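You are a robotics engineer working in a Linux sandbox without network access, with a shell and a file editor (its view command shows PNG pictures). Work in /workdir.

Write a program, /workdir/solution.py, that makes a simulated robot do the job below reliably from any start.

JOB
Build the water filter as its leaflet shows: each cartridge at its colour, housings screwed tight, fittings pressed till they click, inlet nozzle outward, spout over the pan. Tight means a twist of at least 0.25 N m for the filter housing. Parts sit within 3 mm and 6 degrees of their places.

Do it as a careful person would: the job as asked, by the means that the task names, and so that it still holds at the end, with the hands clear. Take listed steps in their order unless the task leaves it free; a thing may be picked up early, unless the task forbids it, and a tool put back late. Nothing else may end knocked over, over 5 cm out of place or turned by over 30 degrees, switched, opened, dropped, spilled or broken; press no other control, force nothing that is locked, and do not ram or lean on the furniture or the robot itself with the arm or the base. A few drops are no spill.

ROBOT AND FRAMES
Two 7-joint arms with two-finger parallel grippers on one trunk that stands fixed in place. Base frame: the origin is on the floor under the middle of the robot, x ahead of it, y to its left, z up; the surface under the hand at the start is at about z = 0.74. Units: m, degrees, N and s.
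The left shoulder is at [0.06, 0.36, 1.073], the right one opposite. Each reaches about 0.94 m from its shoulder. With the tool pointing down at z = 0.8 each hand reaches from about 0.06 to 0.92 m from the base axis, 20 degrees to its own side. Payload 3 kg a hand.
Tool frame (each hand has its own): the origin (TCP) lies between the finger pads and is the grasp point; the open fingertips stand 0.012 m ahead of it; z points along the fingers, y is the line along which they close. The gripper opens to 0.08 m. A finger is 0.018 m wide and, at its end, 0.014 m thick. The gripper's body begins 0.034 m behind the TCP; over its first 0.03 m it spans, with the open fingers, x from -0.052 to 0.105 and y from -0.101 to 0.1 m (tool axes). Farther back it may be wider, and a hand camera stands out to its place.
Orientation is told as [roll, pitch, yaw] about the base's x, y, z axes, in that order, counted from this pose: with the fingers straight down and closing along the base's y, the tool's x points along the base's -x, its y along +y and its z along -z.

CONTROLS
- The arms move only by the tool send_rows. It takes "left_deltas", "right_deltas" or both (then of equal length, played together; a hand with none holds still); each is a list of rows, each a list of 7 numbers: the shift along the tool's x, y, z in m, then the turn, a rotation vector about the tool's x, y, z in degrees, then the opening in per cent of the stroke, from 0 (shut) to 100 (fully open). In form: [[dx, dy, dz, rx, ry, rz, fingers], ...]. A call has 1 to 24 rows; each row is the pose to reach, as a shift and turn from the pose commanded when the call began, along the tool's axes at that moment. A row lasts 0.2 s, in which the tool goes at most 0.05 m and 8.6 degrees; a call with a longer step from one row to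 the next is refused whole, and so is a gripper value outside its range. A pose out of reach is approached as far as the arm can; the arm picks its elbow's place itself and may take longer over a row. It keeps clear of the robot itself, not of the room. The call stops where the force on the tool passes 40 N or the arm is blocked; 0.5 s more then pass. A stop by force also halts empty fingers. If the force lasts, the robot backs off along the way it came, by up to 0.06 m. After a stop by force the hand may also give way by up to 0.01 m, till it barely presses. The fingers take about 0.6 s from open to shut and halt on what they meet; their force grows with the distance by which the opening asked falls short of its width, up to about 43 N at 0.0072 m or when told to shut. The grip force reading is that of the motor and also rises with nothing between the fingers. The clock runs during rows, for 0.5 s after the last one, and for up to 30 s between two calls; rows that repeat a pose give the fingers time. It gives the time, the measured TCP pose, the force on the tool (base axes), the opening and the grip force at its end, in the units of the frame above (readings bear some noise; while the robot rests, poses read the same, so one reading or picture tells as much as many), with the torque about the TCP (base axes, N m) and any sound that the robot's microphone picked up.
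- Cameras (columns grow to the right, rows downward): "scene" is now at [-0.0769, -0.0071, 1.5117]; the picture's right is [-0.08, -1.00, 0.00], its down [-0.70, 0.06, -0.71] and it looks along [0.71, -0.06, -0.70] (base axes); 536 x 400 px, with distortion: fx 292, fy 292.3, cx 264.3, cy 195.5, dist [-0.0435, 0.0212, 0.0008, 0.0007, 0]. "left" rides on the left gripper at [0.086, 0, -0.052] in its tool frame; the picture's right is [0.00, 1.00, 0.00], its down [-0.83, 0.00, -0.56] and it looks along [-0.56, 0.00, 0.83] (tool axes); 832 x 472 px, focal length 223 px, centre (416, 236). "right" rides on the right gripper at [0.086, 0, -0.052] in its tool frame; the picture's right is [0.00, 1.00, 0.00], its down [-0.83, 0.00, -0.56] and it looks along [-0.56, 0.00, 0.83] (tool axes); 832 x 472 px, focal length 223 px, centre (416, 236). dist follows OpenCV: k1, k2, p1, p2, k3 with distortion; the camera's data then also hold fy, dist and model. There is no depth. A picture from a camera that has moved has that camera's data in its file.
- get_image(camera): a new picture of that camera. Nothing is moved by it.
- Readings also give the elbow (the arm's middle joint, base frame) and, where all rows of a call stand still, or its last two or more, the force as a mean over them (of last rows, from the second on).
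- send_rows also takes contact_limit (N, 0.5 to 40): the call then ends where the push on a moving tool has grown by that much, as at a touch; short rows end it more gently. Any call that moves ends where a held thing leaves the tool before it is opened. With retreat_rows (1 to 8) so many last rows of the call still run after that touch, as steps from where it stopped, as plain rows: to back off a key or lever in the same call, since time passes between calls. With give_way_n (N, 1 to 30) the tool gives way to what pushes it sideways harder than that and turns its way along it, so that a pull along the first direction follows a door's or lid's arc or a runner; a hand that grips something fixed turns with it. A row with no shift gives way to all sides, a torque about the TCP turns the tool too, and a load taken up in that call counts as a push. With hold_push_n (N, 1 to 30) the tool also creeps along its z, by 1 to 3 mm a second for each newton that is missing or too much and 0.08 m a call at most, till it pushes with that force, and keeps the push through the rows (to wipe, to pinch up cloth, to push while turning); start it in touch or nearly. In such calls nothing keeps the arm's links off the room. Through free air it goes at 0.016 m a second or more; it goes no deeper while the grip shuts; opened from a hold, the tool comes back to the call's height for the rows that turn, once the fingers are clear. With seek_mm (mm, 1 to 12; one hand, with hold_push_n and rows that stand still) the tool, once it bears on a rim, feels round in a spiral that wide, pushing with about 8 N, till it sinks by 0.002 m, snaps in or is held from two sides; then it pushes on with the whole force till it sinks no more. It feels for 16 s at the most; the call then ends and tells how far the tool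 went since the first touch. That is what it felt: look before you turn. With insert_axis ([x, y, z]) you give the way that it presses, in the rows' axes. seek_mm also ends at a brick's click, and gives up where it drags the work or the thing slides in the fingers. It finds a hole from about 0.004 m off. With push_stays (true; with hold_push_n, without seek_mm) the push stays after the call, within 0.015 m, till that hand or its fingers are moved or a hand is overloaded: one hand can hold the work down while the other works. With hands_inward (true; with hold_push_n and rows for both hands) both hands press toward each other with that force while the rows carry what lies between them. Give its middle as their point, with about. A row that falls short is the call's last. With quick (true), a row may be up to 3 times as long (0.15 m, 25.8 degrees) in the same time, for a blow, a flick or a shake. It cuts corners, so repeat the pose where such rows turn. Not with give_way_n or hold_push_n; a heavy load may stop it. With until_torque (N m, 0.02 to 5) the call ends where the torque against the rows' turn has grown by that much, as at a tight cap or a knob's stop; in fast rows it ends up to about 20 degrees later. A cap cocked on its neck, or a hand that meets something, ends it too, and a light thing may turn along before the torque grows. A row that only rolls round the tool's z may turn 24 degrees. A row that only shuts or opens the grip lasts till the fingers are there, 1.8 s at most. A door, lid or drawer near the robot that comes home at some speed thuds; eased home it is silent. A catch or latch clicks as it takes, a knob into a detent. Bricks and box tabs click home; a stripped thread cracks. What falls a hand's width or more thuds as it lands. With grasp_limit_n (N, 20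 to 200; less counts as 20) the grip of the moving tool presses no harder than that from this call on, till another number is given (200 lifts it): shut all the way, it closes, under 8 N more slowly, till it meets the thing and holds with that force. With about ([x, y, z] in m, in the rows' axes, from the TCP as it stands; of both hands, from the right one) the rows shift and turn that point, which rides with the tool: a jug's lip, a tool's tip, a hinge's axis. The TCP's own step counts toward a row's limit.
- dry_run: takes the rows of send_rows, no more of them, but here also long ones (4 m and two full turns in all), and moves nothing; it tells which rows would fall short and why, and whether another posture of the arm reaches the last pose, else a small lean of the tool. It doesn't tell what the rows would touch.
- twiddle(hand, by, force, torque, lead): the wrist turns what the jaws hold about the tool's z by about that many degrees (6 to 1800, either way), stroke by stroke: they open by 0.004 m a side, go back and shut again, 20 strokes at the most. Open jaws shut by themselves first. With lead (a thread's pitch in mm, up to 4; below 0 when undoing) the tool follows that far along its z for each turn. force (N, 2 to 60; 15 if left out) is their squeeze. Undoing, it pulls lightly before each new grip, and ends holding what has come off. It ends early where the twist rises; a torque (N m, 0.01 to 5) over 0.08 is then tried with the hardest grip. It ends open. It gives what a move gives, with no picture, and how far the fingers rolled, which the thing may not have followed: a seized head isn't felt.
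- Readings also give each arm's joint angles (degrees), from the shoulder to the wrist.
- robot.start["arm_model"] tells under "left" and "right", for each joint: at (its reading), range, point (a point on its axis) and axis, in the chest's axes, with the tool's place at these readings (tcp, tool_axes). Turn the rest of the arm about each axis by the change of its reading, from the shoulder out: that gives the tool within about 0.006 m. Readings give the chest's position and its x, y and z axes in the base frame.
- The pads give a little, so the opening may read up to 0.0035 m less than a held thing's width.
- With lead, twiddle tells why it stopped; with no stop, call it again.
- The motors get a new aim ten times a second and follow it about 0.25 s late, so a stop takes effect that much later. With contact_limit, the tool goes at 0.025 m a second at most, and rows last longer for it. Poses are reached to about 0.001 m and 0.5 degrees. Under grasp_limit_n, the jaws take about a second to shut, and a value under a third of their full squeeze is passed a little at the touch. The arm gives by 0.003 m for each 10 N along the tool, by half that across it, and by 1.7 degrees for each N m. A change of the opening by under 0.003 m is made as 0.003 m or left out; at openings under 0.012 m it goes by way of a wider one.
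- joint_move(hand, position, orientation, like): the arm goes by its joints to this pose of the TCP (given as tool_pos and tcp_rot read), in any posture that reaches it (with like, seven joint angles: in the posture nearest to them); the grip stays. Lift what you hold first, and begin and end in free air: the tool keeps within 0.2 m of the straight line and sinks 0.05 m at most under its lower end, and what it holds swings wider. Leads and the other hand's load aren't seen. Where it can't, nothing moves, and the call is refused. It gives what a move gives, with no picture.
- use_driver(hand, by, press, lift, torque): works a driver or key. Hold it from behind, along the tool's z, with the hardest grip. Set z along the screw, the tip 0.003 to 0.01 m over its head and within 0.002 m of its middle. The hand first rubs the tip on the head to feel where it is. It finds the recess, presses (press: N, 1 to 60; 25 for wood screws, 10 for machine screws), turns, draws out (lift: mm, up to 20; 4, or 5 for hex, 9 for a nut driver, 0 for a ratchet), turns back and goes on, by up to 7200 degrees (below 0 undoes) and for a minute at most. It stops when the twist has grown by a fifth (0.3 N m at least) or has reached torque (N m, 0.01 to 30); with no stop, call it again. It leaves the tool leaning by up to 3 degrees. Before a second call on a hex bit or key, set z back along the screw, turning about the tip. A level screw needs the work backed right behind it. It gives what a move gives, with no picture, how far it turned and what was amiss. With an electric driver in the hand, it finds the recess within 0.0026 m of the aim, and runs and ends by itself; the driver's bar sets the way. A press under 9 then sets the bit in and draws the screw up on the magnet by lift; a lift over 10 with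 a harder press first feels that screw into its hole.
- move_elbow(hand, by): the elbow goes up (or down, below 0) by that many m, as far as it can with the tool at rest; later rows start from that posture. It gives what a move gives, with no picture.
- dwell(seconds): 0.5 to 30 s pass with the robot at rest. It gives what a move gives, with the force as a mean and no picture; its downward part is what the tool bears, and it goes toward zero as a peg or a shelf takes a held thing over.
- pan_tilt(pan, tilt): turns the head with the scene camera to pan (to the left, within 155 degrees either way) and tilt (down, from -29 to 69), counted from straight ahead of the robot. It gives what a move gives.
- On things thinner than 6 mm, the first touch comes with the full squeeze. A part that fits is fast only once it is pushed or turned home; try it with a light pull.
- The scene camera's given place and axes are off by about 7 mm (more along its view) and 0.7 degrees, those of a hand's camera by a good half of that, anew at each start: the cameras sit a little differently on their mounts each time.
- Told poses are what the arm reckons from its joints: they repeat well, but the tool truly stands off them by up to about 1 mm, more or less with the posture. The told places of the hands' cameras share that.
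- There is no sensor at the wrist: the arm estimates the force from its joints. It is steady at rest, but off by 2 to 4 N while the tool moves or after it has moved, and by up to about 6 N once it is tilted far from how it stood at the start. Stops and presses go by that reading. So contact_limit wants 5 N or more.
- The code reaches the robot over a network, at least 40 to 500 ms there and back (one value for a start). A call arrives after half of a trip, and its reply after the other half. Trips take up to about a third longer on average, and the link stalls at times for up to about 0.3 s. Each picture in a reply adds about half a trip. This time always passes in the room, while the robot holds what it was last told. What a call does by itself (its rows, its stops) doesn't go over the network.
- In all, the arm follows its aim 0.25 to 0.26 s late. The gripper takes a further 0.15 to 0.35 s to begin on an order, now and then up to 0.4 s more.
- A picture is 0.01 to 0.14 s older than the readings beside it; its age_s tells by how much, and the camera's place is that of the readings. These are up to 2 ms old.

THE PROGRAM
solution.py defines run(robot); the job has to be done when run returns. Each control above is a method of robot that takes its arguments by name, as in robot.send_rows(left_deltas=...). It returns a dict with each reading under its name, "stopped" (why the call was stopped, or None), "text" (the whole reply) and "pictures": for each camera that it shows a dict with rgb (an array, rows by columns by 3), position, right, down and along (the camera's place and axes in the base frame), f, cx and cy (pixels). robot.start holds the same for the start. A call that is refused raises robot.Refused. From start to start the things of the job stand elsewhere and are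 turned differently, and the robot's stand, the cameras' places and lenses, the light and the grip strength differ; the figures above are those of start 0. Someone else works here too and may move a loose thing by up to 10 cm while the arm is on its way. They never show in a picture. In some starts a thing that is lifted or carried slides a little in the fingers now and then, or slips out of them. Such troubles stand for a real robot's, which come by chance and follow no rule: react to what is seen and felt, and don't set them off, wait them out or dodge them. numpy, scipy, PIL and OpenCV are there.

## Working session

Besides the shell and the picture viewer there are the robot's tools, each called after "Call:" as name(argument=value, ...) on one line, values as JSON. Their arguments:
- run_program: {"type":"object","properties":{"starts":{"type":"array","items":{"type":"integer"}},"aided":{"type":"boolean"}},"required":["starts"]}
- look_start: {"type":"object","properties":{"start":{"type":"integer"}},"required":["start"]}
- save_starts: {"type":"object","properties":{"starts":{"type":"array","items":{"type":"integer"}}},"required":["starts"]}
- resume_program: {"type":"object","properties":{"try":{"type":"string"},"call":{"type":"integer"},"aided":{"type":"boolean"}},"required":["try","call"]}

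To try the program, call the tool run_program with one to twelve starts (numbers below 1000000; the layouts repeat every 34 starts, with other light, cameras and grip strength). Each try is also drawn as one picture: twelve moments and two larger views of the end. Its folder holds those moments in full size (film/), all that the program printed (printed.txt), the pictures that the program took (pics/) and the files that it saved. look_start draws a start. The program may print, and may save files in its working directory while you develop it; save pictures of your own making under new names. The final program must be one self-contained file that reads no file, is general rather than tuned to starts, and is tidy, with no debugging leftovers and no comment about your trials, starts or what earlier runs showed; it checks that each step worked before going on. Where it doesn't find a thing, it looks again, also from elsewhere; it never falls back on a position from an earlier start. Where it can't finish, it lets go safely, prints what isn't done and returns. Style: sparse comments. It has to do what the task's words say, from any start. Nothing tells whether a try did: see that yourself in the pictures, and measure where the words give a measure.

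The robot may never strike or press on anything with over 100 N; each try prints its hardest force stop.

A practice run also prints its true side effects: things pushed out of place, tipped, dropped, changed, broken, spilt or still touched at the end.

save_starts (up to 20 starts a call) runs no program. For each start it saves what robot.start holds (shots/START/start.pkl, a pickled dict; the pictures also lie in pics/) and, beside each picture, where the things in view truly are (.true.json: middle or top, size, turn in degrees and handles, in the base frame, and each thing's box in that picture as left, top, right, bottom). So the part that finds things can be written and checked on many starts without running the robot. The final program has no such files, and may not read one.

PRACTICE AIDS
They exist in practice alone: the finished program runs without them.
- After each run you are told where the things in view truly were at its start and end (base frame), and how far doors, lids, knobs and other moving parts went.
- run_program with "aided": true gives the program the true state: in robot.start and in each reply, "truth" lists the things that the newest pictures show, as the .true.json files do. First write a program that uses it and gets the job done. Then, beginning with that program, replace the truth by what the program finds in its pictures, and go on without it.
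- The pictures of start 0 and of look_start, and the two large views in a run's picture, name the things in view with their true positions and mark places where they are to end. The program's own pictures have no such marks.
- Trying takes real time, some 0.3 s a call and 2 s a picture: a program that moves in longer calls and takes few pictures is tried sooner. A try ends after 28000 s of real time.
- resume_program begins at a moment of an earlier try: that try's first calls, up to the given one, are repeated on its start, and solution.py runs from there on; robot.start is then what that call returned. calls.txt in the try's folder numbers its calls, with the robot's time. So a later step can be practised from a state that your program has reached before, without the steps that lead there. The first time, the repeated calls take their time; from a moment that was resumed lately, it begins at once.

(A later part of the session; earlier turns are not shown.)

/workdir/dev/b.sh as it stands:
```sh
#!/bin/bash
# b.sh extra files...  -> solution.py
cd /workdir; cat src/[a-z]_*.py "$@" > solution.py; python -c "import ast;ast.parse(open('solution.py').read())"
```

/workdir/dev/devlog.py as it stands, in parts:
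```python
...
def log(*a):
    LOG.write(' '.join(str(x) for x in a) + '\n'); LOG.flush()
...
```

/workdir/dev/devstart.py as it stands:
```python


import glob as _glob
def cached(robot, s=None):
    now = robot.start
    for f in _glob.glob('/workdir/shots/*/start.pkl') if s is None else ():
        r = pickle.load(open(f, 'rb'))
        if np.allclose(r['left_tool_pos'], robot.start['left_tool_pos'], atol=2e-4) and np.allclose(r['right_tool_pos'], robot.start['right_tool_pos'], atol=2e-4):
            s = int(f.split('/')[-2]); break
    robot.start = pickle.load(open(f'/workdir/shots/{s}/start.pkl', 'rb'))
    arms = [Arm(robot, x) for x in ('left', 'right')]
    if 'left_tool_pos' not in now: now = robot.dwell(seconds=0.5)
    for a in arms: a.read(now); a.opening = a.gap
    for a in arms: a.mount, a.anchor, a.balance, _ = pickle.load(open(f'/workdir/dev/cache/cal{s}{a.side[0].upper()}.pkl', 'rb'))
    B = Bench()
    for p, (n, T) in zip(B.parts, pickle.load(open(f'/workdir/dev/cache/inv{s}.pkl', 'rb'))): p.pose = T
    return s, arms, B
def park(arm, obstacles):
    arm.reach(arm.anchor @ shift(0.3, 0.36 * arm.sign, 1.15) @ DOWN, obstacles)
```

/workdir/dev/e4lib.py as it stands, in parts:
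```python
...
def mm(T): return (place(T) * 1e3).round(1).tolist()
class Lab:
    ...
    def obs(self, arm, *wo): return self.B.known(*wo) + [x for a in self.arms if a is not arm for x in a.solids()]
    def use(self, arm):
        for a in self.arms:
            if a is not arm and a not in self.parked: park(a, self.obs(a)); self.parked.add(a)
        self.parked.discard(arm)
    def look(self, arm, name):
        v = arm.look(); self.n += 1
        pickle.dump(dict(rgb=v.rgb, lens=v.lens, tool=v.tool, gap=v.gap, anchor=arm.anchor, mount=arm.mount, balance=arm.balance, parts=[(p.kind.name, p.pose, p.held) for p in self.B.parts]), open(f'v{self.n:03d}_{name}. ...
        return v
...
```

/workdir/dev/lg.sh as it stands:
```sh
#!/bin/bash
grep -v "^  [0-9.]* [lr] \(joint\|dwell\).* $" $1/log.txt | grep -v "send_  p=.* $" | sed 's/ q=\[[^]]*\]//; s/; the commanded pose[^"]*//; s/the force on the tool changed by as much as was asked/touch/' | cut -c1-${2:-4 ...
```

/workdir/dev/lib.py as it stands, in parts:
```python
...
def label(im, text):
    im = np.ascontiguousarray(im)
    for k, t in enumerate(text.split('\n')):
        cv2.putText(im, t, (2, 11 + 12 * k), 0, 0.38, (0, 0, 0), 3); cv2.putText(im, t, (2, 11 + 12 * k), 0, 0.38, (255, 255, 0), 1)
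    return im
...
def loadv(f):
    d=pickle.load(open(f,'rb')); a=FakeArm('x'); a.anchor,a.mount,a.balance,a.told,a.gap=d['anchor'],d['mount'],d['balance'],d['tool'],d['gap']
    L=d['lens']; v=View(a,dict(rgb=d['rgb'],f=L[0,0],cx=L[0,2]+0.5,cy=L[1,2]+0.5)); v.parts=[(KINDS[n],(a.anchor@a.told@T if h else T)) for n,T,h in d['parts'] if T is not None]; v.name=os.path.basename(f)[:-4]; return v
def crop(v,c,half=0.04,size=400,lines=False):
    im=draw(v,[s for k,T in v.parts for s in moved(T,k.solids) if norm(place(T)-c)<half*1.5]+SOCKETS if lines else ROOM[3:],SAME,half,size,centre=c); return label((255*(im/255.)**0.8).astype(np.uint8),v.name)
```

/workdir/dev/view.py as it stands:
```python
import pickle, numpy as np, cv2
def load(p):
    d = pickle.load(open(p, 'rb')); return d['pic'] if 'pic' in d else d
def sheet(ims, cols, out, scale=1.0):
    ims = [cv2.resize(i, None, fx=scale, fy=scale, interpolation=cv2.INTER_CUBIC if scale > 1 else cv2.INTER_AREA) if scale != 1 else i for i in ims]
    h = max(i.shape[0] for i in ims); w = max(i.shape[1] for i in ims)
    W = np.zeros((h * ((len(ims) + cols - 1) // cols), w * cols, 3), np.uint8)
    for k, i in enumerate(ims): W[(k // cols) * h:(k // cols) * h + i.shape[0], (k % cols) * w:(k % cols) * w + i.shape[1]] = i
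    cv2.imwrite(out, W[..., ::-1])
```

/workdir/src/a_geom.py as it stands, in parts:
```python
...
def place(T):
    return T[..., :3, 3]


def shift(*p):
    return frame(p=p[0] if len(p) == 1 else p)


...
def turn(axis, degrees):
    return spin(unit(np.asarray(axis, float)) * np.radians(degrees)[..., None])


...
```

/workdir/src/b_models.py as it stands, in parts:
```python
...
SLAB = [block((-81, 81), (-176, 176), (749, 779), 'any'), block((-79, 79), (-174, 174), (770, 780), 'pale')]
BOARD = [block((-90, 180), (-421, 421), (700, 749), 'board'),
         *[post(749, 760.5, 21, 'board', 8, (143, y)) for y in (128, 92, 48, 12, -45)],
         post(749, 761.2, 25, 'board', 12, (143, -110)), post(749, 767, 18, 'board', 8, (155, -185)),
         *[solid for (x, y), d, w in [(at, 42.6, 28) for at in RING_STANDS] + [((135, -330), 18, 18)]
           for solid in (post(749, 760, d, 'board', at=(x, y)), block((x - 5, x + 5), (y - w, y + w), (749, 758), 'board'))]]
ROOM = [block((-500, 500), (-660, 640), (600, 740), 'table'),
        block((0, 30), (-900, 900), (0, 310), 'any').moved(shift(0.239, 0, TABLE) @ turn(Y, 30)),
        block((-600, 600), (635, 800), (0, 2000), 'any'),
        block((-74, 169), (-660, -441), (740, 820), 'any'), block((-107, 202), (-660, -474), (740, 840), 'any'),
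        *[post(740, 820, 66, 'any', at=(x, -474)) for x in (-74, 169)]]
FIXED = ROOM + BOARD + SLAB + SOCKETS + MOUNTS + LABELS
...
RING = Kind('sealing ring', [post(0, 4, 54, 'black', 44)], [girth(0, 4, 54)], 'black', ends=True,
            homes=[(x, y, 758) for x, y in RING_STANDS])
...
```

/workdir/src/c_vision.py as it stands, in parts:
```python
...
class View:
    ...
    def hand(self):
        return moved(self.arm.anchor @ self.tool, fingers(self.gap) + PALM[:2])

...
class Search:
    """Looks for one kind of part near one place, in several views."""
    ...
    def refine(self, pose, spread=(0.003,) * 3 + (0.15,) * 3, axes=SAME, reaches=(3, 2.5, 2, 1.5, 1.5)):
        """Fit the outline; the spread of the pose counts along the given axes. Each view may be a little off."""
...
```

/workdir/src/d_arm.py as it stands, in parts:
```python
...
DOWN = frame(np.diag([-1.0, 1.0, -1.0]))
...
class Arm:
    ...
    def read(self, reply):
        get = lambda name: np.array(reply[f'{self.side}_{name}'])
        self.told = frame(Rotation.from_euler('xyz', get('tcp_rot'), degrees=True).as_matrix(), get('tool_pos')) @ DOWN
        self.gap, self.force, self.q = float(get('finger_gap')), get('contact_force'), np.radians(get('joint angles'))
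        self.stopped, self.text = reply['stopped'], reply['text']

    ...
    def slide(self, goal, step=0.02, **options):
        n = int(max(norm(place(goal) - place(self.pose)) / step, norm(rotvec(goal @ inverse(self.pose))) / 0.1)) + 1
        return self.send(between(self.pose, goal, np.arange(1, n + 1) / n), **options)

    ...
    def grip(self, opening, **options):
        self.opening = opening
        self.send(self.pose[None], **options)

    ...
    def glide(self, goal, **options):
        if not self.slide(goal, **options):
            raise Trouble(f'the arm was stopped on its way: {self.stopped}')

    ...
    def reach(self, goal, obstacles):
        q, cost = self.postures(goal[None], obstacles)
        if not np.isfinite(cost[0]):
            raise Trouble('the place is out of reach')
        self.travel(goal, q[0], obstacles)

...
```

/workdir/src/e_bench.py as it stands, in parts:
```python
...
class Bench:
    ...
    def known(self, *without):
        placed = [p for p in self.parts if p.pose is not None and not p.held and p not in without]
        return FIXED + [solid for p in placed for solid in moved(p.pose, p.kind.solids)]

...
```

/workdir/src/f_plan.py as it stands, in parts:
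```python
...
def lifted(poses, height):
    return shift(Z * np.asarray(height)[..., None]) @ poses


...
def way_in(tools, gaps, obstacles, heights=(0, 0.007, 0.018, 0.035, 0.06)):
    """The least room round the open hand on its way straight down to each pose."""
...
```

Call:
run_program(starts=[3,2])

```text
start 3: the program ran to its end; ended at 445 s after 190 calls; force stops 0; side effects: none; picture: runs/015_start3/film.png
truly, at the start (base frame, m): sealing ring middle [0.583, 0.335, 0.76], turned -90.0 degrees; sediment cartridge middle [0.678, 0.279, 0.796], turned 88.0 degrees; sealing ring middle [0.583, 0.245, 0.76], turned -90.0 degrees; carbon cartridge middle [0.668, 0.224, 0.796], turned -90.0 degrees; sealing ring middle [0.678, -0.37, 0.76], turned -90.0 degrees; mineral cartridge middle [0.668, 0.36, 0.796], turned -90.0 degrees; inlet sieve middle [0.735, -0.272, 0.762], turned -149.0 degrees; drip pan middle [0.437, -0.148, 0.749], turned 105.0 degrees; drip grid middle [0.531, -0.348, 0.757], turned 180.0 degrees; spout collar middle [0.763, -0.335, 0.762], turned -90.0 degrees; filter housing middle [0.734, 0.38, 0.775], turned 90.0 degrees; filter housing middle [0.759, 0.255, 0.776], turned 0.0 degrees; filter housing middle [0.765, 0.184, 0.809], turned -90.0 degrees; link tube middle [0.833, 0.034, 0.747], turned -103.0 degrees; link tube middle [0.747, 0.003, 0.756], turned 103.0 degrees; inlet elbow middle [0.819, -0.393, 0.754], turned -7.0 degrees
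truly, at the end (base frame, m): sealing ring middle [0.583, 0.335, 0.76], turned -84.0 degrees; sediment cartridge middle [0.676, 0.12, 0.838], turned 63.0 degrees; sealing ring middle [0.672, 0.035, 0.781], turned -90.0 degrees; carbon cartridge middle [0.667, 0.224, 0.796], turned -90.0 degrees; sealing ring middle [0.678, -0.372, 0.76], turned -89.0 degrees; mineral cartridge middle [0.667, 0.36, 0.796], turned -90.0 degrees; inlet sieve middle [0.735, -0.272, 0.762], turned -149.0 degrees; drip pan middle [0.437, -0.148, 0.749], turned 105.0 degrees; drip grid middle [0.531, -0.348, 0.757], turned 180.0 degrees; spout collar middle [0.763, -0.335, 0.762], turned -90.0 degrees; filter housing middle [0.733, 0.38, 0.775], turned 90.0 degrees; filter housing middle [0.758, 0.255, 0.777], turned 108.0 degrees; filter housing middle [0.676, 0.12, 0.843], turned 78.0 degrees; link tube middle [0.833, 0.034, 0.747], turned -103.0 degrees; link tube middle [0.746, 0.003, 0.756], turned 103.0 degrees; inlet elbow middle [0.819, -0.393, 0.754], turned -7.0 degrees

start 2: the program ran to its end; ended at 136 s after 88 calls; force stops 0; side effects: none; picture: runs/015_start2/film.png
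truly, at the start (base frame, m): sealing ring middle [0.583, 0.335, 0.76], turned -90.0 degrees; sediment cartridge middle [0.702, 0.284, 0.796], turned -152.0 degrees; sealing ring middle [0.583, 0.245, 0.76], turned -90.0 degrees; carbon cartridge middle [0.699, 0.22, 0.796], turned 44.0 degrees; sealing ring middle [0.678, -0.37, 0.76], turned -90.0 degrees; mineral cartridge middle [0.668, 0.36, 0.796], turned -90.0 degrees; inlet sieve middle [0.802, -0.405, 0.762], turned -179.0 degrees; drip pan middle [0.577, -0.283, 0.758], turned 116.0 degrees; drip grid middle [0.556, -0.374, 0.761], turned 26.0 degrees; spout collar middle [0.763, -0.335, 0.762], turned -90.0 degrees; filter housing middle [0.783, 0.371, 0.775], turned 0.0 degrees; filter housing middle [0.765, 0.272, 0.809], turned -90.0 degrees; filter housing middle [0.79, 0.166, 0.775], turned 0.0 degrees; link tube middle [0.811, 0.024, 0.753], turned -166.0 degrees; link tube middle [0.837, 0.07, 0.747], turned -159.0 degrees; inlet elbow middle [0.716, -0.282, 0.76], turned -17.0 degrees
truly, at the end (base frame, m): sealing ring middle [0.583, 0.335, 0.76], turned -90.0 degrees; sediment cartridge middle [0.702, 0.284, 0.796], turned -152.0 degrees; sealing ring middle [0.583, 0.245, 0.76], turned -90.0 degrees; carbon cartridge middle [0.699, 0.22, 0.796], turned 44.0 degrees; sealing ring middle [0.678, -0.37, 0.76], turned -90.0 degrees; mineral cartridge middle [0.668, 0.36, 0.796], turned -90.0 degrees; inlet sieve middle [0.802, -0.405, 0.762], turned -179.0 degrees; drip pan middle [0.577, -0.283, 0.758], turned 116.0 degrees; drip grid middle [0.556, -0.374, 0.761], turned 26.0 degrees; spout collar middle [0.763, -0.335, 0.762], turned -90.0 degrees; filter housing middle [0.783, 0.371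, 0.775], turned 0.0 degrees; filter housing middle [0.765, 0.272, 0.809], turned -90.0 degrees; filter housing middle [0.79, 0.166, 0.775], turned 0.0 degrees; link tube middle [0.811, 0.024, 0.753], turned -166.0 degrees; link tube middle [0.837, 0.07, 0.747], turned -159.0 degrees; inlet elbow middle [0.716, -0.282, 0.76], turned -17.0 degrees
```

```bash
cd /workdir; dev/lg.sh runs/015_start3 230 | grep -v "contact_limit': [86]}.* $\|^BASE\|^HOVER"; dev/lg.sh runs/015_start2 200 | grep -v "contact_limit': [86]}.* $\|^BASE\|^HOVER\|^  .*touch\"\]"
```

```text
===== ring0
PLAN sealing ring 1.1 left w 54 gap 70 lean 2,0 tcp [0.0, 0.0, 7.3] 1.8s
GRIP gap 54.5 width 54.0
  16.0 l send_  p=[-46.1, 339.9, 781.0] F=[-1.8, 0.2, -1.3] gap=28.1 STOP ['stopped in row 4 (left hand): the held thing left the tool
INHAND [-0.3, -0.2, 7.4] [-0.2, -0.4, 7.6] [-0.2 -0.3  0. ] q -0.00 fill -0.75
INHAND [-0.2, -0.4, 7.6] [-0.5, -0.5, 7.2] [-0.2 -0.8 -0. ] q -0.00 fill -0.93
AT start [ 0.1  0.  29.3] [ 2.   1.7 -2.3]
  30.6 l send_ {'contact_limit': 5} p=[39.1, 125.6, 821.8] F=[1.4, 2.5, -2.7] gap=0.0 STOP ["stopped in row 4 (left hand): touch"]
AT touch [-0.7 -0.1 28.6] [ 1.4  2.5 -2.7]
CHECK sealing ring off [-0.8  0.4 27.5] turn 3.4 q -0.00 fill -0.97
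===== ring1
PLAN sealing ring 0.6 left w 54 gap 70 lean 1,0 tcp [0.0, 0.0, 7.3] 2.6s
GRIP gap 53.1 width 54.0
  59.2 l send_  p=[-45.8, 251.2, 777.4] F=[0.5, 1.2, -0.4] gap=24.1 STOP ['stopped in row 4 (left hand): the held thing left the tool
INHAND [-0.2, -0.2, 7.8] [0.8, -0.1, 7.9] [ 0.1  0.9 -0. ] q 0.00 fill -0.49
INHAND [0.8, -0.1, 7.9] [1.3, -0.1, 7.9] [-0.3  1.3  0. ] q 0.00 fill -0.46
AT start [-0.5 -0.2 29.6] [ 0.   0.6 -2.2]
  73.7 l send_ {'contact_limit': 5} p=[41.1, 39.8, 822.6] F=[0.1, 2.6, -2.9] gap=0.0 STOP ['stopped in row 5 (left hand): the held thing left the tool
AT touch [ 0.2  0.2 26.6] [ 0.1  2.6 -2.9]
CHECK sealing ring off [ 0.2  0.  27.3] turn 3.6 q -0.00 fill -0.65
===== ring2
PLAN sealing ring 0.4 right w 54 gap 70 lean 2,0 tcp [0.0, 0.0, 7.3] 2.4s
GRIP gap 53.4 width 54.0
  107.9 r send_  p=[48.7, -363.5, 780.0] F=[-1.4, -0.4, 0.2] gap=32.8 STOP ['stopped in row 4 (right hand): the held thing left the tool
INHAND [-0.0, 0.2, 7.0] [-0.1, 0.3, 7.0] [ 0.1  1.3 -0. ] q 0.00 fill -0.24
INHAND [-0.1, 0.3, 7.0] [-0.3, 0.3, 6.9] [ 0.1  0.6 -0. ] q -0.00 fill -0.91
AT start [ 0.9 -0.  30.1] [0.4 0.6 0.1]
  124.0 r send_ {'contact_limit': 5} p=[40.3, -44.9, 822.3] F=[-1.0, 0.5, 3.0] gap=0.0 STOP ["stopped in row 6 (right hand): touch"]
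AT touch [ 1.   0.1 25.4] [-1.   0.5  3. ]
CHECK sealing ring off [ 0.9 -0.2 25.4] turn 1.6 q -0.00 fill -0.94
===== cart0
PLAN sediment cartridge 0.1 left w 32 gap 48 lean 0,0 tcp [0.0, 0.0, 26.5] 6.8s
GRIP gap 31.9 width 32.0
INHAND [-0.0, -0.4, 26.7] [0.3, -0.7, 26.8] [ 0.4  0.  -0. ] q 0.68 fill 0.55
INHAND [0.3, -0.7, 26.8] [0.7, -0.9, 26.3] [ 0.1 -0.6 -0. ] q 0.68 fill 0.61
AT start [-0.5  0.4 22.1] [ 1.1  0.1 -2.2]
  180.7 l send_ {'contact_limit': 5} p=[40.1, 125.3, 866.7] F=[0.5, 1.2, -1.5] gap=31.6 STOP ["stopped in row 17 (left hand): touch"]
AT touch [-0.7  0.9  1.3] [ 0.5  1.2 -1.5]
CHECK sediment cartridge off [-0.6  0.8  0.4] turn 0.1 q 0.70 fill 0.77
===== housing0
PLAN filter housing 0.1 left w 55 gap 71 lean 0,0 tcp [0.0, 0.0, 54.0] 15.9s
GRIP gap 54.2 width 55.3
INHAND [0.6, 0.0, 53.8] [0.3, 0.1, 53.8] [-0.1 -0.1 -0. ] q 0.66 fill 0.58
INHAND [0.3, 0.1, 53.8] [0.3, -0.1, 53.8] [ 0.1 -0.  -0. ] q 0.67 fill 0.59
AT start [ -0.5  -0.4 109.7] [ 0.5 -0.6 -3. ]
  239.0 l send_ {'contact_limit': 5} p=[40.1, 124.5, 918.1] F=[-0.6, 0.5, -2.4] gap=54.2 
AT mid [-0.1 -0.2 19.8] [-0.6  0.5 -2.4]
  243.7 l send_ {'contact_limit': 5} p=[40.4, 125.0, 904.8] F=[0.3, 0.6, -1.7] gap=54.2 STOP ["stopped in row 11 (left hand): touch"]
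AT touch [0.1 0.3 6.5] [ 0.3  0.6 -1.7]
  305.4 l twidd {'by': 1200, 'force': 20, 'torque': 0.3, 'lead': 3} p=[39.8, 125.5, 897.2] F=[2.4, 2.0, -1.4] gap=69.0 STOP ['fingers rolled: 852.0', 'strokes: 7', 'stopped: the twist at the wrist rose to the torque asked for']
AT twiddle [-0.1  0.3 -1.1] [ 2.4  2.  -1.4]
  319.6 l twidd {'by': 180, 'force': 30, 'torque': 0.3, 'lead': 3} p=[39.5, 125.4, 897.4] F=[-0.6, 0.9, -1.1] gap=69.0 STOP ['fingers rolled: 2.0', 'strokes: 2', 'stopped: the twist at the wrist rose to the torque asked for']
AT twiddle [-0.4  0.2 -0.9] [-0.6  0.9 -1.1]
  334.0 l twidd {'by': 180, 'force': 30, 'torque': 0.45, 'lead': 3} p=[39.6, 125.6, 897.4] F=[0.5, 1.1, -1.8] gap=69.0 STOP ['fingers rolled: 1.0', 'strokes: 2', 'stopped: the twist at the wrist rose to the torque asked for']
AT twiddle [-0.3  0.6 -0.9] [ 0.5  1.1 -1.8]
  348.3 l twidd {'by': 180, 'force': 30, 'torque': 0.6, 'lead': 3} p=[39.2, 125.7, 897.4] F=[1.4, 0.6, -1.2] gap=68.4 STOP ['fingers rolled: 1.0', 'strokes: 2', 'stopped: the twist at the wrist rose to the torque asked for']
AT twiddle [-0.8  0.7 -0.9] [ 1.4  0.6 -1.2]
  363.4 l twidd {'by': 180, 'force': 30, 'torque': 0.8, 'lead': 3} p=[39.9, 125.9, 897.3] F=[0.8, 0.4, -0.2] gap=68.7 STOP ['fingers rolled: 16.0', 'strokes: 2', 'stopped: the twist at the wrist rose to the torque asked for']
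AT twiddle [-0.   0.9 -1. ] [ 0.8  0.4 -0.2]
  393.7 l twidd {'by': 180, 'force': 30, 'torque': 1.0, 'lead': 3} p=[42.9, 126.0, 899.2] F=[0.3, 2.3, -1.7] gap=68.1 ['fingers rolled: 180.0', 'strokes: 3']
AT twiddle [3.2 0.7 0.9] [ 0.3  2.3 -1.7]
  429.6 l twidd {'by': 180, 'force': 30, 'torque': 1.3, 'lead': 3} p=[48.9, 126.1, 900.9] F=[0.0, 2.4, -2.9] gap=68.4 STOP ['fingers rolled: 139.0', 'strokes: 4', 'stopped: it turns too hard, or the strokes slip, at about 1.23 N m
AT twiddle [9.2 1.  2.6] [ 0.   2.4 -2.9]
CHECK filter housing off [ 8.8  1.6 -0.6] turn 0.7 q 0.63 fill 0.61
===== valve
PLAN tap valve 3.9 left w 18 gap 34 lean 8,82 tcp [-5.0, 3.3, 2.2] 1.2s
GRIP gap 16.8 width 17.6
INHAND [-1.6, 0.1, 6.4] [-1.7, -0.1, 6.3] [-0.   1.1 -0.2] q 0.69 fill 0.77
INHAND [-1.7, -0.1, 6.3] [-1.7, -0.1, 6.5] [-0.   0.2 -0.3] q 0.76 fill 0.88
AT start [-0.9 -0.1 12.8] [2.3 1.9 0.2]
AT touch [-0.1  0.2  8.3] [1.  0.8 1.1]
AT ramp 8 [0.2 0.1 6. ] [1.6 1.5 1.2]
push 8 6.9
push 14 5.5
push 20 1.4
CHECK tap valve off [ 1.1 -0.2  5.6] turn 2.6 q 0.41 fill 0.43
===== knob
PLAN tap knob 0.4 right w 30 gap 46 lean 1,0 tcp [0.0, 0.0, 5.4] 4.4s
GRIP gap 29.3 width 29.5
INHAND [-0.0, -0.5, 5.8] [-0.5, 0.1, 5.6] [ 0.7  0.8 -0. ] q 0.58 fill 0.95
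INHAND [-0.5, 0.1, 5.6] [-0.3, 0.1, 5.4] [ 0.5  0.7 -0. ] q 0.60 fill 0.95
AT start [-0.1  0.6 15.3] [ 0.1 -1.8 -0.2]
AT touch [-0.1  0.7  9.5] [ 0.1 -1.9 -0.3]
AT ramp 8 [0.1 0.6 9.1] [ 0.2 -1.6 -0.4]
AT ramp 14 [0.4 0.9 8.3] [ 0.6 -1.6 -0.8]
  121.1 r send_ {'contact_limit': 20} p=[-49.9, -65.9, 817.0] F=[-0.7, -3.9, 9.8] gap=28.9 
AT ramp 20 [0.1 0.6 0.1] [-0.7 -3.9  9.8]
  124.4 r send_ {'contact_limit': 26} p=[-49.1, -65.0, 815.1] F=[-8.3, -7.1, 29.6] gap=28.9 ['heard: snap']
AT ramp 26 [ 0.9  1.5 -1.8] [-8.3 -7.1 29.6]
CHECK tap knob off [0.  0.5 0.1] turn 7.8 q 0.58 fill 0.98
```

```bash
cd /workdir; grep heard runs/015_start2/log.txt | cut -c1-200; export OMP_NUM_THREADS=1 OPENBLAS_NUM_THREADS=1; cat > /tmp/t.py <<'E'
import sys; sys.path.insert(0,'/workdir/dev')
from lib import *
ims=[]
for f,c,h in [('2/v004_check',(-0.05,-0.066,0.8),0.04),('2/v005_check',(-0.05,-0.066,0.8),0.04),('2/v009_check',(-0.05,-0.066,0.8),0.04),('2/v010_check',(-0.05,-0.066,0.8),0.04)]:
    ims.append(crop(loadv(f'/workdir/runs/015_start{f}.pkl'),np.array(c),h,330))
for f in ('v002_hand','v006_hover','v007_hand','v008_over','v009_check','v010_check','v011_hover','v012_hand'):
    v=loadv(f'/workdir/runs/015_start3/{f}.pkl'); ims.append(label(v.rgb[120:450,251:581].copy(),f))
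sheet(ims,4,'/tmp/a.png')
E
python /tmp/t.py; grep -n -A8 "GRIP" runs/015_start3/log.txt | sed -n 11,22p | cut -c1-200
```

```text
  67.7 l send_ {'contact_limit': 20} p=[-50.2, -65.6, 826.5] F=[0.8, -0.8, 1.9] gap=0.0 q=[34, 40, 7, 98, -7, 42, 44] STOP ['heard: snap', "stopped in row 16 (left hand): the force on the tool changed
  124.4 r send_ {'contact_limit': 26} p=[-49.1, -65.0, 815.1] F=[-8.3, -7.1, 29.6] gap=28.9 q=[20, 31, 9, 118, -6, 31, -36] ['heard: snap']
49:GRIP gap 53.1 width 54.0
50-  59.2 l send_  p=[-45.8, 251.2, 777.4] F=[0.5, 1.2, -0.4] gap=24.1 q=[8, 29, 4, 129, -6, 22, -14] STOP ['stopped in row 4 (left hand): the held thing left the tool; the commanded pose is now the m
51-  60.3 l send_  p=[-46.3, 250.4, 808.9] F=[0.4, 0.7, -0.9] gap=24.1 q=[8, 25, 4, 130, -6, 26, -14] 
52-  61.5 l dwell  p=[-46.3, 250.3, 808.7] F=[0.4, 0.8, -0.9] gap=24.1 q=[8, 25, 4, 130, -6, 26, -14] 
53-INHAND [-0.2, -0.2, 7.8] [0.8, -0.1, 7.9] [ 0.1  0.9 -0. ] q 0.00 fill -0.49
54-  63.5 l send_  p=[-45.9, 250.2, 860.3] F=[1.5, 3.0, -3.2] gap=24.1 q=[7, 18, 5, 131, -4, 32, -15] 
55-  65.6 l joint  p=[40.7, 39.6, 860.4] F=[-0.2, 1.0, -2.4] gap=23.8 q=[23, 39, 6, 94, -5, 46, 0] dq=0 fk=0.4 
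56-  66.7 l send_  p=[40.2, 39.8, 835.7] F=[1.0, -0.2, -0.3] gap=24.1 q=[23, 41, 6, 95, -5, 42, 0] 
57-  67.6 l send_  p=[41.4, 39.4, 830.4] F=[0.8, 1.5, -1.1] gap=24.1 q=[23, 42, 6, 94, -5, 43, 0] 
--
88:GRIP gap 53.4 width 54.0
89-  107.9 r send_  p=[48.7, -363.5, 780.0] F=[-1.4, -0.4, 0.2] gap=32.8 q=[5, 38, -5, 111, 0, 31, 89] STOP ['stopped in row 4 (right hand): the held thing left the tool; the commanded pose is now the
```

View /tmp/a.png

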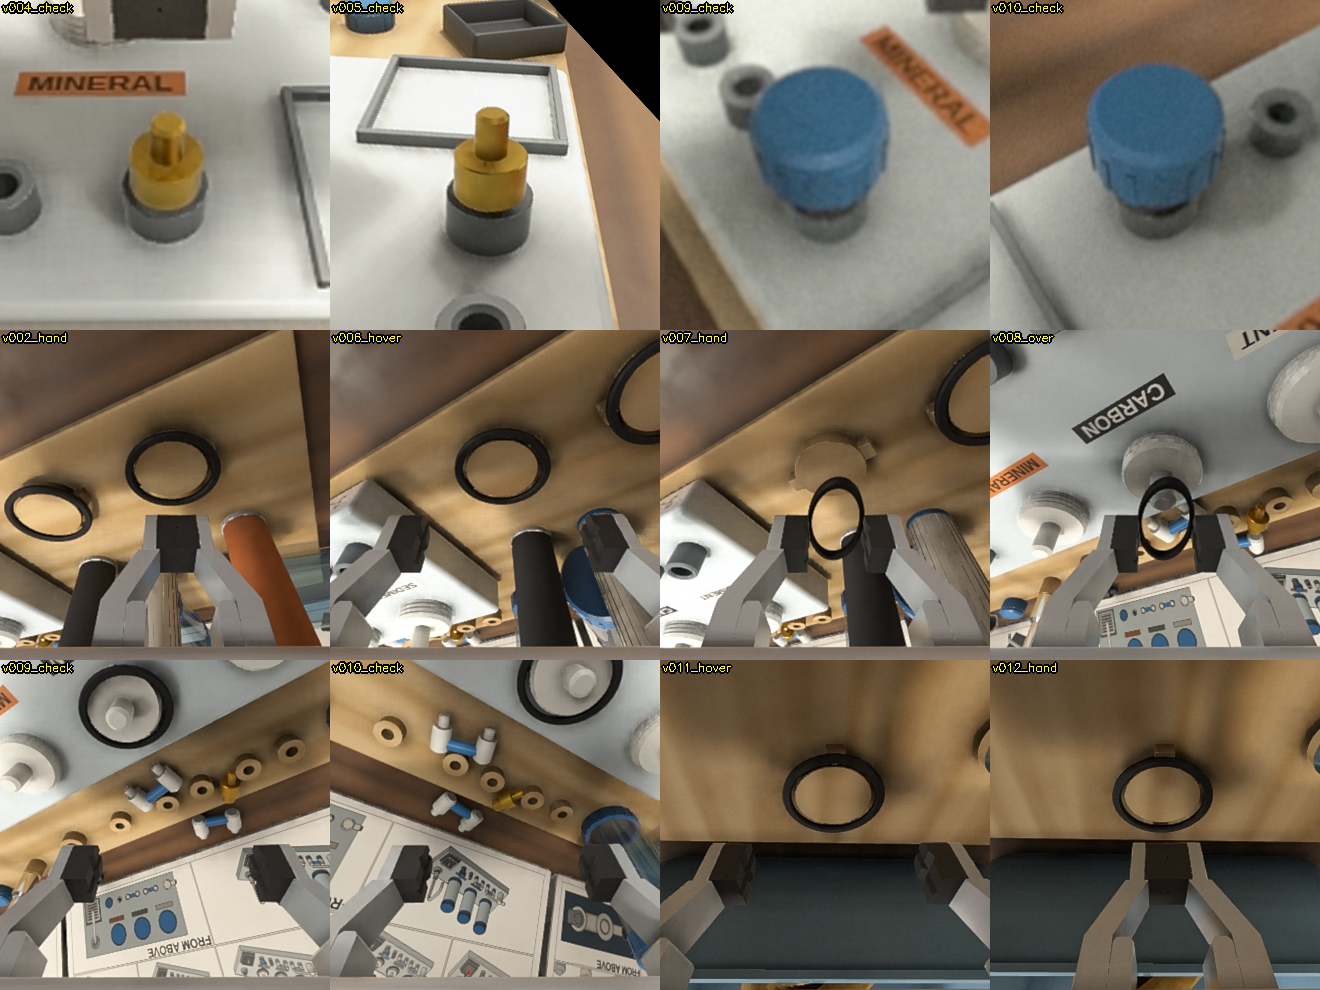

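```bash
cd /workdir
cat > dev/e10.py <<'E'


def run(robot):
    L = Lab(robot)
    arm = L.arms[0]; L.use(arm)
    trials = {0: [('out', 3, 0.050), ('out', 3, 0.046), ('out', 3, 0.052), ('out', 3, 0.040), ('wall', 12.3, 0)],
              1: [('out', 6, 0.050), ('out', 6, 0.046), ('out', 3, 'limit'), ('out', 3, 0), ('wall', 12.3, 0)]}[L.s]
    for n, (how, up, ask) in enumerate(trials):
        part = L.part(RING, n % 2); log('=====', how, up, ask)
        tool = lambda: shift(place(part.pose)[0] - 0.0245 * (how == 'wall'), place(part.pose)[1], 0.760 + up / 1e3) @ turn(Z, -90) @ DOWN
        arm.grip(0.068 if how == 'out' else 0.014)
        arm.reach(lifted(tool(), 0.04), L.obs(arm)); v = L.look(arm, 'hover')
        f = Search(RING, [v], L.B.known(part), place(part.pose), 0.01).refine(part.pose, (0.002, 0.002, 0.0005, 0.02, 0.02, 0.08)); part.pose = f.pose
        log('HOVER', mm(f.pose), round(f.quality, 2))
        if f.quality < 0.4: continue
        grasp = tool(); arm.slide(lifted(grasp, 0.008), contact_limit=8); arm.slide(grasp, 0.002, contact_limit=6)
        force = lambda: [l for l in arm.text.split('\n') if l.startswith('left_grip')]
        arm.grip(0, grasp_limit_n=20) if ask == 'limit' else arm.grip(ask)
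        log('GRIP', arm.gap, force())
        for h in (0.002, 0.004, 0.008, 0.02):
            arm.slide(lifted(grasp, h), 0.001 if h < 0.01 else 0.004); log('UP', h, arm.gap, force(), arm.stopped and arm.stopped[:70])
        L.look(arm, 'hand'); arm.slide(lifted(grasp, 0.003), 0.003, contact_limit=6)
        arm.grip(0.068 if how == 'out' else 0.014, grasp_limit_n=200); arm.slide(lifted(grasp, 0.03))
E
dev/b.sh dev/devlog.py dev/devstart.py dev/e4lib.py dev/e10.py
```

```text
(no output)
```

Call:
run_program(starts=[0,1])

```text
start 0: the program crashed; ended at 3 s after 2 calls; force stops 0; side effects: none; picture: runs/016_start0/film.png
truly, at the start (base frame, m): sealing ring middle [0.633, 0.235, 0.76], turned -90.0 degrees; sediment cartridge middle [0.695, 0.223, 0.796], turned -84.0 degrees; sealing ring middle [0.633, 0.145, 0.76], turned -90.0 degrees; carbon cartridge middle [0.694, 0.144, 0.796], turned 2.0 degrees; sealing ring middle [0.728, -0.47, 0.76], turned -90.0 degrees; mineral cartridge middle [0.685, 0.294, 0.796], turned -90.0 degrees; inlet sieve middle [0.677, -0.45, 0.762], turned -178.0 degrees; drip pan middle [0.604, -0.427, 0.758], turned 17.0 degrees; drip grid middle [0.53, -0.245, 0.752], turned -112.0 degrees; spout collar middle [0.813, -0.435, 0.762], turned -90.0 degrees; filter housing middle [0.767, 0.296, 0.776], turned 18.0 degrees; filter housing middle [0.85, 0.171, 0.775], turned 0.0 degrees; filter housing middle [0.815, 0.084, 0.809], turned -90.0 degrees; link tube middle [0.846, -0.185, 0.756], turned -69.0 degrees; link tube middle [0.864, -0.242, 0.752], turned 165.0 degrees; inlet elbow middle [0.861, -0.385, 0.762], turned 30.0 degrees
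truly, at the end (base frame, m): sealing ring middle [0.633, 0.235, 0.76], turned -90.0 degrees; sediment cartridge middle [0.695, 0.223, 0.796], turned -84.0 degrees; sealing ring middle [0.633, 0.145, 0.76], turned -90.0 degrees; carbon cartridge middle [0.694, 0.144, 0.796], turned 2.0 degrees; sealing ring middle [0.728, -0.47, 0.76], turned -90.0 degrees; mineral cartridge middle [0.685, 0.294, 0.796], turned -90.0 degrees; inlet sieve middle [0.677, -0.45, 0.762], turned -178.0 degrees; drip pan middle [0.604, -0.427, 0.758], turned 17.0 degrees; drip grid middle [0.53, -0.245, 0.752], turned -112.0 degrees; spout collar middle [0.813, -0.435, 0.762], turned -90.0 degrees; filter housing middle [0.767, 0.296, 0.776], turned 18.0 degrees; filter housing middle [0.85, 0.171, 0.775], turned 0.0 degrees; filter housing middle [0.815, 0.084, 0.809], turned -90.0 degrees; link tube middle [0.846, -0.185, 0.756], turned -69.0 degrees; link tube middle [0.864, -0.242, 0.752], turned 165.0 degrees; inlet elbow middle [0.861, -0.385, 0.762], turned 30.0 degrees
Traceback (most recent call last):
  File "solution.py", line 1333, in run
    arm.reach(lifted(tool(), 0.04), L.obs(arm)); v = L.look(arm, 'hover')
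    ~~~~~~~~~^^^^^^^^^^^^^^^^^^^^^^^^^^^^^^^^^^
  File "solution.py", line 974, in reach
    self.travel(goal, q[0], obstacles)
    ~~~~~~~~~~~^^^^^^^^^^^^^^^^^^^^^^^
  File "solution.py", line 956, in travel
    raised, stops = self.route(goal, q, obstacles)
                    ~~~~~~~~~~^^^^^^^^^^^^^^^^^^^^
  File "solution.py", line 949, in route
    raise Trouble('there is no free way')
<run_path>.Trouble: there is no free way

start 1: the program ran to its end; ended at 162 s after 95 calls; force stops 15, the hardest at 59 N; side effects: none; picture: runs/016_start1/film.png
truly, at the start (base frame, m): sealing ring middle [0.583, 0.335, 0.76], turned -90.0 degrees; sediment cartridge middle [0.668, 0.32, 0.796], turned -172.0 degrees; sealing ring middle [0.583, 0.245, 0.76], turned -90.0 degrees; carbon cartridge middle [0.668, 0.224, 0.796], turned -90.0 degrees; sealing ring middle [0.678, -0.37, 0.76], turned -90.0 degrees; mineral cartridge middle [0.727, 0.38, 0.796], turned 10.0 degrees; inlet sieve middle [0.803, -0.33, 0.762], turned -160.0 degrees; drip pan middle [0.593, -0.25, 0.758], turned -90.0 degrees; drip grid middle [0.431, -0.213, 0.752], turned -154.0 degrees; spout collar middle [0.763, -0.335, 0.762], turned -90.0 degrees; filter housing middle [0.811, 0.35, 0.774], turned -103.0 degrees; filter housing middle [0.807, 0.269, 0.776], turned 0.0 degrees; filter housing middle [0.852, 0.126, 0.767], turned 0.0 degrees; link tube middle [0.826, -0.121, 0.751], turned -111.0 degrees; link tube middle [0.804, 0.025, 0.756], turned -94.0 degrees; inlet elbow middle [0.699, -0.279, 0.76], turned -115.0 degrees
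truly, at the end (base frame, m): sealing ring middle [0.583, 0.337, 0.76], turned -89.0 degrees; sediment cartridge middle [0.674, 0.32, 0.796], turned -175.0 degrees; sealing ring middle [0.583, 0.245, 0.76], turned -90.0 degrees; carbon cartridge middle [0.673, 0.223, 0.796], turned -89.0 degrees; sealing ring middle [0.678, -0.37, 0.76], turned -90.0 degrees; mineral cartridge middle [0.727, 0.38, 0.796], turned 10.0 degrees; drip pan middle [0.593, -0.25, 0.758], turned -90.0 degrees; drip grid middle [0.431, -0.213, 0.752], turned -154.0 degrees; spout collar middle [0.763, -0.335, 0.762], turned -90.0 degrees; filter housing middle [0.812, 0.35, 0.774], turned -103.0 degrees; filter housing middle [0.808, 0.268, 0.776], turned 0.0 degrees; filter housing middle [0.852, 0.126, 0.767], turned 0.0 degrees; link tube middle [0.827, -0.121, 0.751], turned -110.0 degrees; link tube middle [0.804, 0.025, 0.756], turned -94.0 degrees; inlet elbow middle [0.699, -0.279, 0.76], turned -115.0 degrees; tap valve middle [0.843, -0.209, 0.749], turned -72.0 degrees
```

```bash
cd /workdir; for s in 0 1; do grep -v "^  " runs/016_start$s/log.txt | sed "s/\['left_grip_force://" | cut -c1-110; done;  export OMP_NUM_THREADS=1 OPENBLAS_NUM_THREADS=1; cat > /tmp/t.py <<'E'
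import sys; sys.path.insert(0,'/workdir/dev')
from lib import *
ims=[]
for f in sorted(glob.glob('/workdir/runs/016_start*/*hand.pkl')):
    v=loadv(f); ims.append(label(v.rgb[190:390,316:516].copy(),f[-15:]))
sheet(ims,5,'/tmp/a.png',1.3)
E
python /tmp/t.py
```

```text
===== out 3 0.05
===== out 6 0.05
HOVER [-45.7, 341.1, 760.4] 0.66
GRIP 0.0499  0.0']
UP 0.002 0.0499  0.0'] stopped in row 2 (left hand): the force on the tool passed its limit a
UP 0.004 0.0499  0.0'] stopped in row 24 (left hand): the force on the tool passed its limit 
UP 0.008 0.0499  0.1'] stopped in row 24 (left hand): the force on the tool passed its limit 
UP 0.02 0.0499  0.0'] None
===== out 6 0.046
HOVER [-45.5, 250.9, 760.3] 0.69
GRIP 0.0461  0.1']
UP 0.002 0.0461  0.1'] stopped in row 2 (left hand): the force on the tool passed its limit a
UP 0.004 0.0461  0.1'] stopped in row 24 (left hand): the force on the tool passed its limit 
UP 0.008 0.0461  0.0'] stopped in row 22 (left hand): the force on the tool passed its limit 
UP 0.02 0.0461  0.2'] None
===== out 3 limit
HOVER [-45.5, 341.1, 760.8] 0.64
GRIP 0.0  0.1']
UP 0.002 0.0  0.0'] stopped in row 2 (left hand): the force on the tool passed its limit a
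UP 0.004 0.0  0.1'] stopped in row 22 (left hand): the force on the tool passed its limit 
UP 0.008 0.0  0.1'] stopped in row 24 (left hand): the force on the tool passed its limit 
UP 0.02 0.0  0.0'] None
===== out 3 0
HOVER [-45.3, 251.2, 760.7] 0.68
GRIP 0.0  22.8']
UP 0.002 0.0  0.2'] stopped in row 2 (left hand): the force on the tool passed its limit a
UP 0.004 0.0  0.1'] stopped in row 24 (left hand): the force on the tool passed its limit 
UP 0.008 0.0  0.0'] stopped in row 24 (left hand): the force on the tool passed its limit 
UP 0.02 0.0  0.0'] None
===== wall 12.3 0
HOVER [-45.5, 341.2, 761.0] 0.68
GRIP 0.0  24.6']
UP 0.002 0.0  25.5'] None
UP 0.004 0.0  25.2'] None
UP 0.008 0.0  25.2'] None
UP 0.02 0.0  25.3'] None
```

View /tmp/a.png

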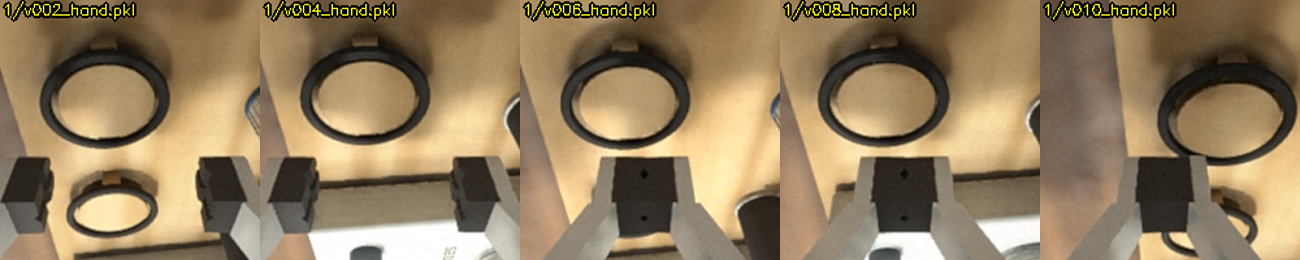

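```bash
cd /workdir; python - <<'E'
s=open('/workdir/dev/e10.py').read()
s=s.replace("""        tool = lambda: shift(place(part.pose)[0] - 0.0245 * (how == 'wall'), place(part.pose)[1], 0.760 + up / 1e3) @ turn(Z, -90) @ DOWN
""","""        tools = lambda: shift(*place(part.pose)[:2], 0.760 + up / 1e3) @ turn(Z, np.arange(-70, 80, 5)) @ DOWN @ shift(0, 0.0245 * (how == 'wall'), 0)
        room = way_in(tools(), np.full(30, 0.066 if how == 'out' else 0.014), L.B.known(part)[:len(ROOM) + 1] + L.B.known(part)[len(FIXED):] + SLAB + BOARD[1:] * (how == 'out'))
        k = np.argmax(room - 1e-6 * abs(np.arange(30) - 14)); log('room', room[k], k * 5 - 70); tool = lambda: tools()[k]
        if room[k] < 0.0005: continue
""").replace("0.068","0.066").replace("arm.slide(lifted(grasp, 0.008), contact_limit=8); arm.slide(grasp, 0.002, contact_limit=6)","arm.glide(lifted(grasp, 0.008), contact_limit=8); arm.slide(grasp, 0.002, contact_limit=6); log('at', mm(arm.pose))")
open('/workdir/dev/e10.py','w').write(s)
E
dev/b.sh dev/devlog.py dev/devstart.py dev/e4lib.py dev/e10.py
```

```text
(no output)
```

Call:
run_program(starts=[0,1])

```text
start 0: the program ran to its end; ended at 21 s after 17 calls; force stops 0; side effects: none; picture: runs/017_start0/film.png
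truly, at the start (base frame, m): sealing ring middle [0.633, 0.235, 0.76], turned -90.0 degrees; sediment cartridge middle [0.695, 0.223, 0.796], turned -84.0 degrees; sealing ring middle [0.633, 0.145, 0.76], turned -90.0 degrees; carbon cartridge middle [0.694, 0.144, 0.796], turned 2.0 degrees; sealing ring middle [0.728, -0.47, 0.76], turned -90.0 degrees; mineral cartridge middle [0.685, 0.294, 0.796], turned -90.0 degrees; inlet sieve middle [0.677, -0.45, 0.762], turned -178.0 degrees; drip pan middle [0.604, -0.427, 0.758], turned 17.0 degrees; drip grid middle [0.53, -0.245, 0.752], turned -112.0 degrees; spout collar middle [0.813, -0.435, 0.762], turned -90.0 degrees; filter housing middle [0.767, 0.296, 0.776], turned 18.0 degrees; filter housing middle [0.85, 0.171, 0.775], turned 0.0 degrees; filter housing middle [0.815, 0.084, 0.809], turned -90.0 degrees; link tube middle [0.846, -0.185, 0.756], turned -69.0 degrees; link tube middle [0.864, -0.242, 0.752], turned 165.0 degrees; inlet elbow middle [0.861, -0.385, 0.762], turned 30.0 degrees
truly, at the end (base frame, m): sealing ring middle [0.633, 0.235, 0.76], turned -90.0 degrees; sediment cartridge middle [0.695, 0.223, 0.796], turned -84.0 degrees; sealing ring middle [0.633, 0.145, 0.76], turned -90.0 degrees; carbon cartridge middle [0.694, 0.144, 0.796], turned 2.0 degrees; sealing ring middle [0.728, -0.47, 0.76], turned -90.0 degrees; mineral cartridge middle [0.685, 0.294, 0.796], turned -90.0 degrees; inlet sieve middle [0.677, -0.45, 0.762], turned -178.0 degrees; drip pan middle [0.604, -0.427, 0.758], turned 17.0 degrees; drip grid middle [0.53, -0.245, 0.752], turned -112.0 degrees; spout collar middle [0.813, -0.435, 0.762], turned -90.0 degrees; filter housing middle [0.767, 0.296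, 0.776], turned 18.0 degrees; filter housing middle [0.85, 0.171, 0.775], turned 0.0 degrees; filter housing middle [0.815, 0.084, 0.809], turned -90.0 degrees; link tube middle [0.846, -0.185, 0.756], turned -69.0 degrees; link tube middle [0.864, -0.242, 0.752], turned 165.0 degrees; inlet elbow middle [0.861, -0.385, 0.762], turned 30.0 degrees

start 1: the program ran to its end; ended at 74 s after 59 calls; force stops 0; side effects: none; picture: runs/017_start1/film.png
truly, at the start (base frame, m): sealing ring middle [0.583, 0.335, 0.76], turned -90.0 degrees; sediment cartridge middle [0.668, 0.32, 0.796], turned -172.0 degrees; sealing ring middle [0.583, 0.245, 0.76], turned -90.0 degrees; carbon cartridge middle [0.668, 0.224, 0.796], turned -90.0 degrees; sealing ring middle [0.678, -0.37, 0.76], turned -90.0 degrees; mineral cartridge middle [0.727, 0.38, 0.796], turned 10.0 degrees; inlet sieve middle [0.803, -0.33, 0.762], turned -160.0 degrees; drip pan middle [0.593, -0.25, 0.758], turned -90.0 degrees; drip grid middle [0.431, -0.213, 0.752], turned -154.0 degrees; spout collar middle [0.763, -0.335, 0.762], turned -90.0 degrees; filter housing middle [0.811, 0.35, 0.774], turned -103.0 degrees; filter housing middle [0.807, 0.269, 0.776], turned 0.0 degrees; filter housing middle [0.852, 0.126, 0.767], turned 0.0 degrees; link tube middle [0.826, -0.121, 0.751], turned -111.0 degrees; link tube middle [0.804, 0.025, 0.756], turned -94.0 degrees; inlet elbow middle [0.699, -0.279, 0.76], turned -115.0 degrees
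truly, at the end (base frame, m): sealing ring middle [0.586, 0.323, 0.758], turned -87.0 degrees; sediment cartridge middle [0.667, 0.32, 0.796], turned -172.0 degrees; sealing ring middle [0.589, 0.243, 0.76], turned -94.0 degrees; carbon cartridge middle [0.667, 0.224, 0.796], turned -90.0 degrees; sealing ring middle [0.678, -0.37, 0.76], turned -90.0 degrees; mineral cartridge middle [0.726, 0.38, 0.796], turned 10.0 degrees; drip pan middle [0.593, -0.25, 0.758], turned -90.0 degrees; drip grid middle [0.431, -0.213, 0.752], turned -154.0 degrees; spout collar middle [0.763, -0.335, 0.762], turned -90.0 degrees; filter housing middle [0.811, 0.35, 0.774], turned -103.0 degrees; filter housing middle [0.806, 0.268, 0.776], turned 0.0 degrees; filter housing middle [0.852, 0.126, 0.767], turned 0.0 degrees; link tube middle [0.827, -0.121, 0.75], turned -110.0 degrees; link tube middle [0.804, 0.025, 0.756], turned -94.0 degrees; inlet elbow middle [0.699, -0.28, 0.76], turned -115.0 degrees; flush stopper middle [0.804, -0.045, 0.757], turned -129.0 degrees
```

```bash
cd /workdir; for s in 0 1; do grep -v "^  " runs/017_start$s/log.txt | sed "s/\['left_grip_force://" | cut -c1-110; done;  export OMP_NUM_THREADS=1 OPENBLAS_NUM_THREADS=1; sed -i s/016/017/ /tmp/t.py; python /tmp/t.py
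```

```text
===== out 3 0.05
room -0.004461614576369375 5
===== out 3 0.046
room -0.001360335216724776 35
===== out 3 0.052
room -0.004461614576369375 5
===== out 3 0.04
room -0.001360335216724776 35
===== wall 12.3 0
room 0.0015541363685770758 25
HOVER [-46.2, 339.8, 760.8] 0.58
at [-56.8, 361.8, 772.7]
GRIP 0.0046  42.5']
UP 0.002 0.0046  43.1'] None
UP 0.004 0.0046  43.1'] None
UP 0.008 0.0046  42.7'] None
UP 0.02 0.0046  42.6'] None
===== out 6 0.05
room 0.00500000000000006 25
HOVER [-45.9, 339.8, 760.1] 0.63
at [-45.1, 340.1, 765.8]
GRIP 0.0548  18.7']
UP 0.002 0.0548  18.6'] None
UP 0.004 0.0548  18.8'] None
UP 0.008 0.049  0.4'] stopped in row 3 (left hand): the held thing left the tool; the comman
UP 0.02 0.0487  0.0'] None
===== out 6 0.046
room 0.00500000000000006 25
HOVER [-46.0, 249.8, 760.2] 0.67
at [-45.7, 249.7, 766.0]
GRIP 0.0548  28.2']
UP 0.002 0.0545  28.5'] None
UP 0.004 0.0545  28.4'] None
UP 0.008 0.0458  0.0'] stopped in row 6 (left hand): the held thing left the tool; the comman
UP 0.02 0.0458  0.0'] None
===== out 3 limit
room 0.0020000000000000573 0
HOVER [-46.8, 338.4, 760.6] 0.57
at [-46.7, 338.5, 763.2]
GRIP 0.056  19.4']
UP 0.002 0.056  19.4'] None
UP 0.004 0.056  19.1'] None
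UP 0.008 0.0499  0.0'] stopped in row 8 (left hand): the held thing left the tool; the comman
UP 0.02 0.0139  0.2'] None
===== out 3 0
room 0.0020000000000000573 0
HOVER [-45.9, 249.6, 760.2] 0.0
===== wall 12.3 0
room 0.008 0
HOVER [-46.2, 338.4, 760.7] 0.0
```

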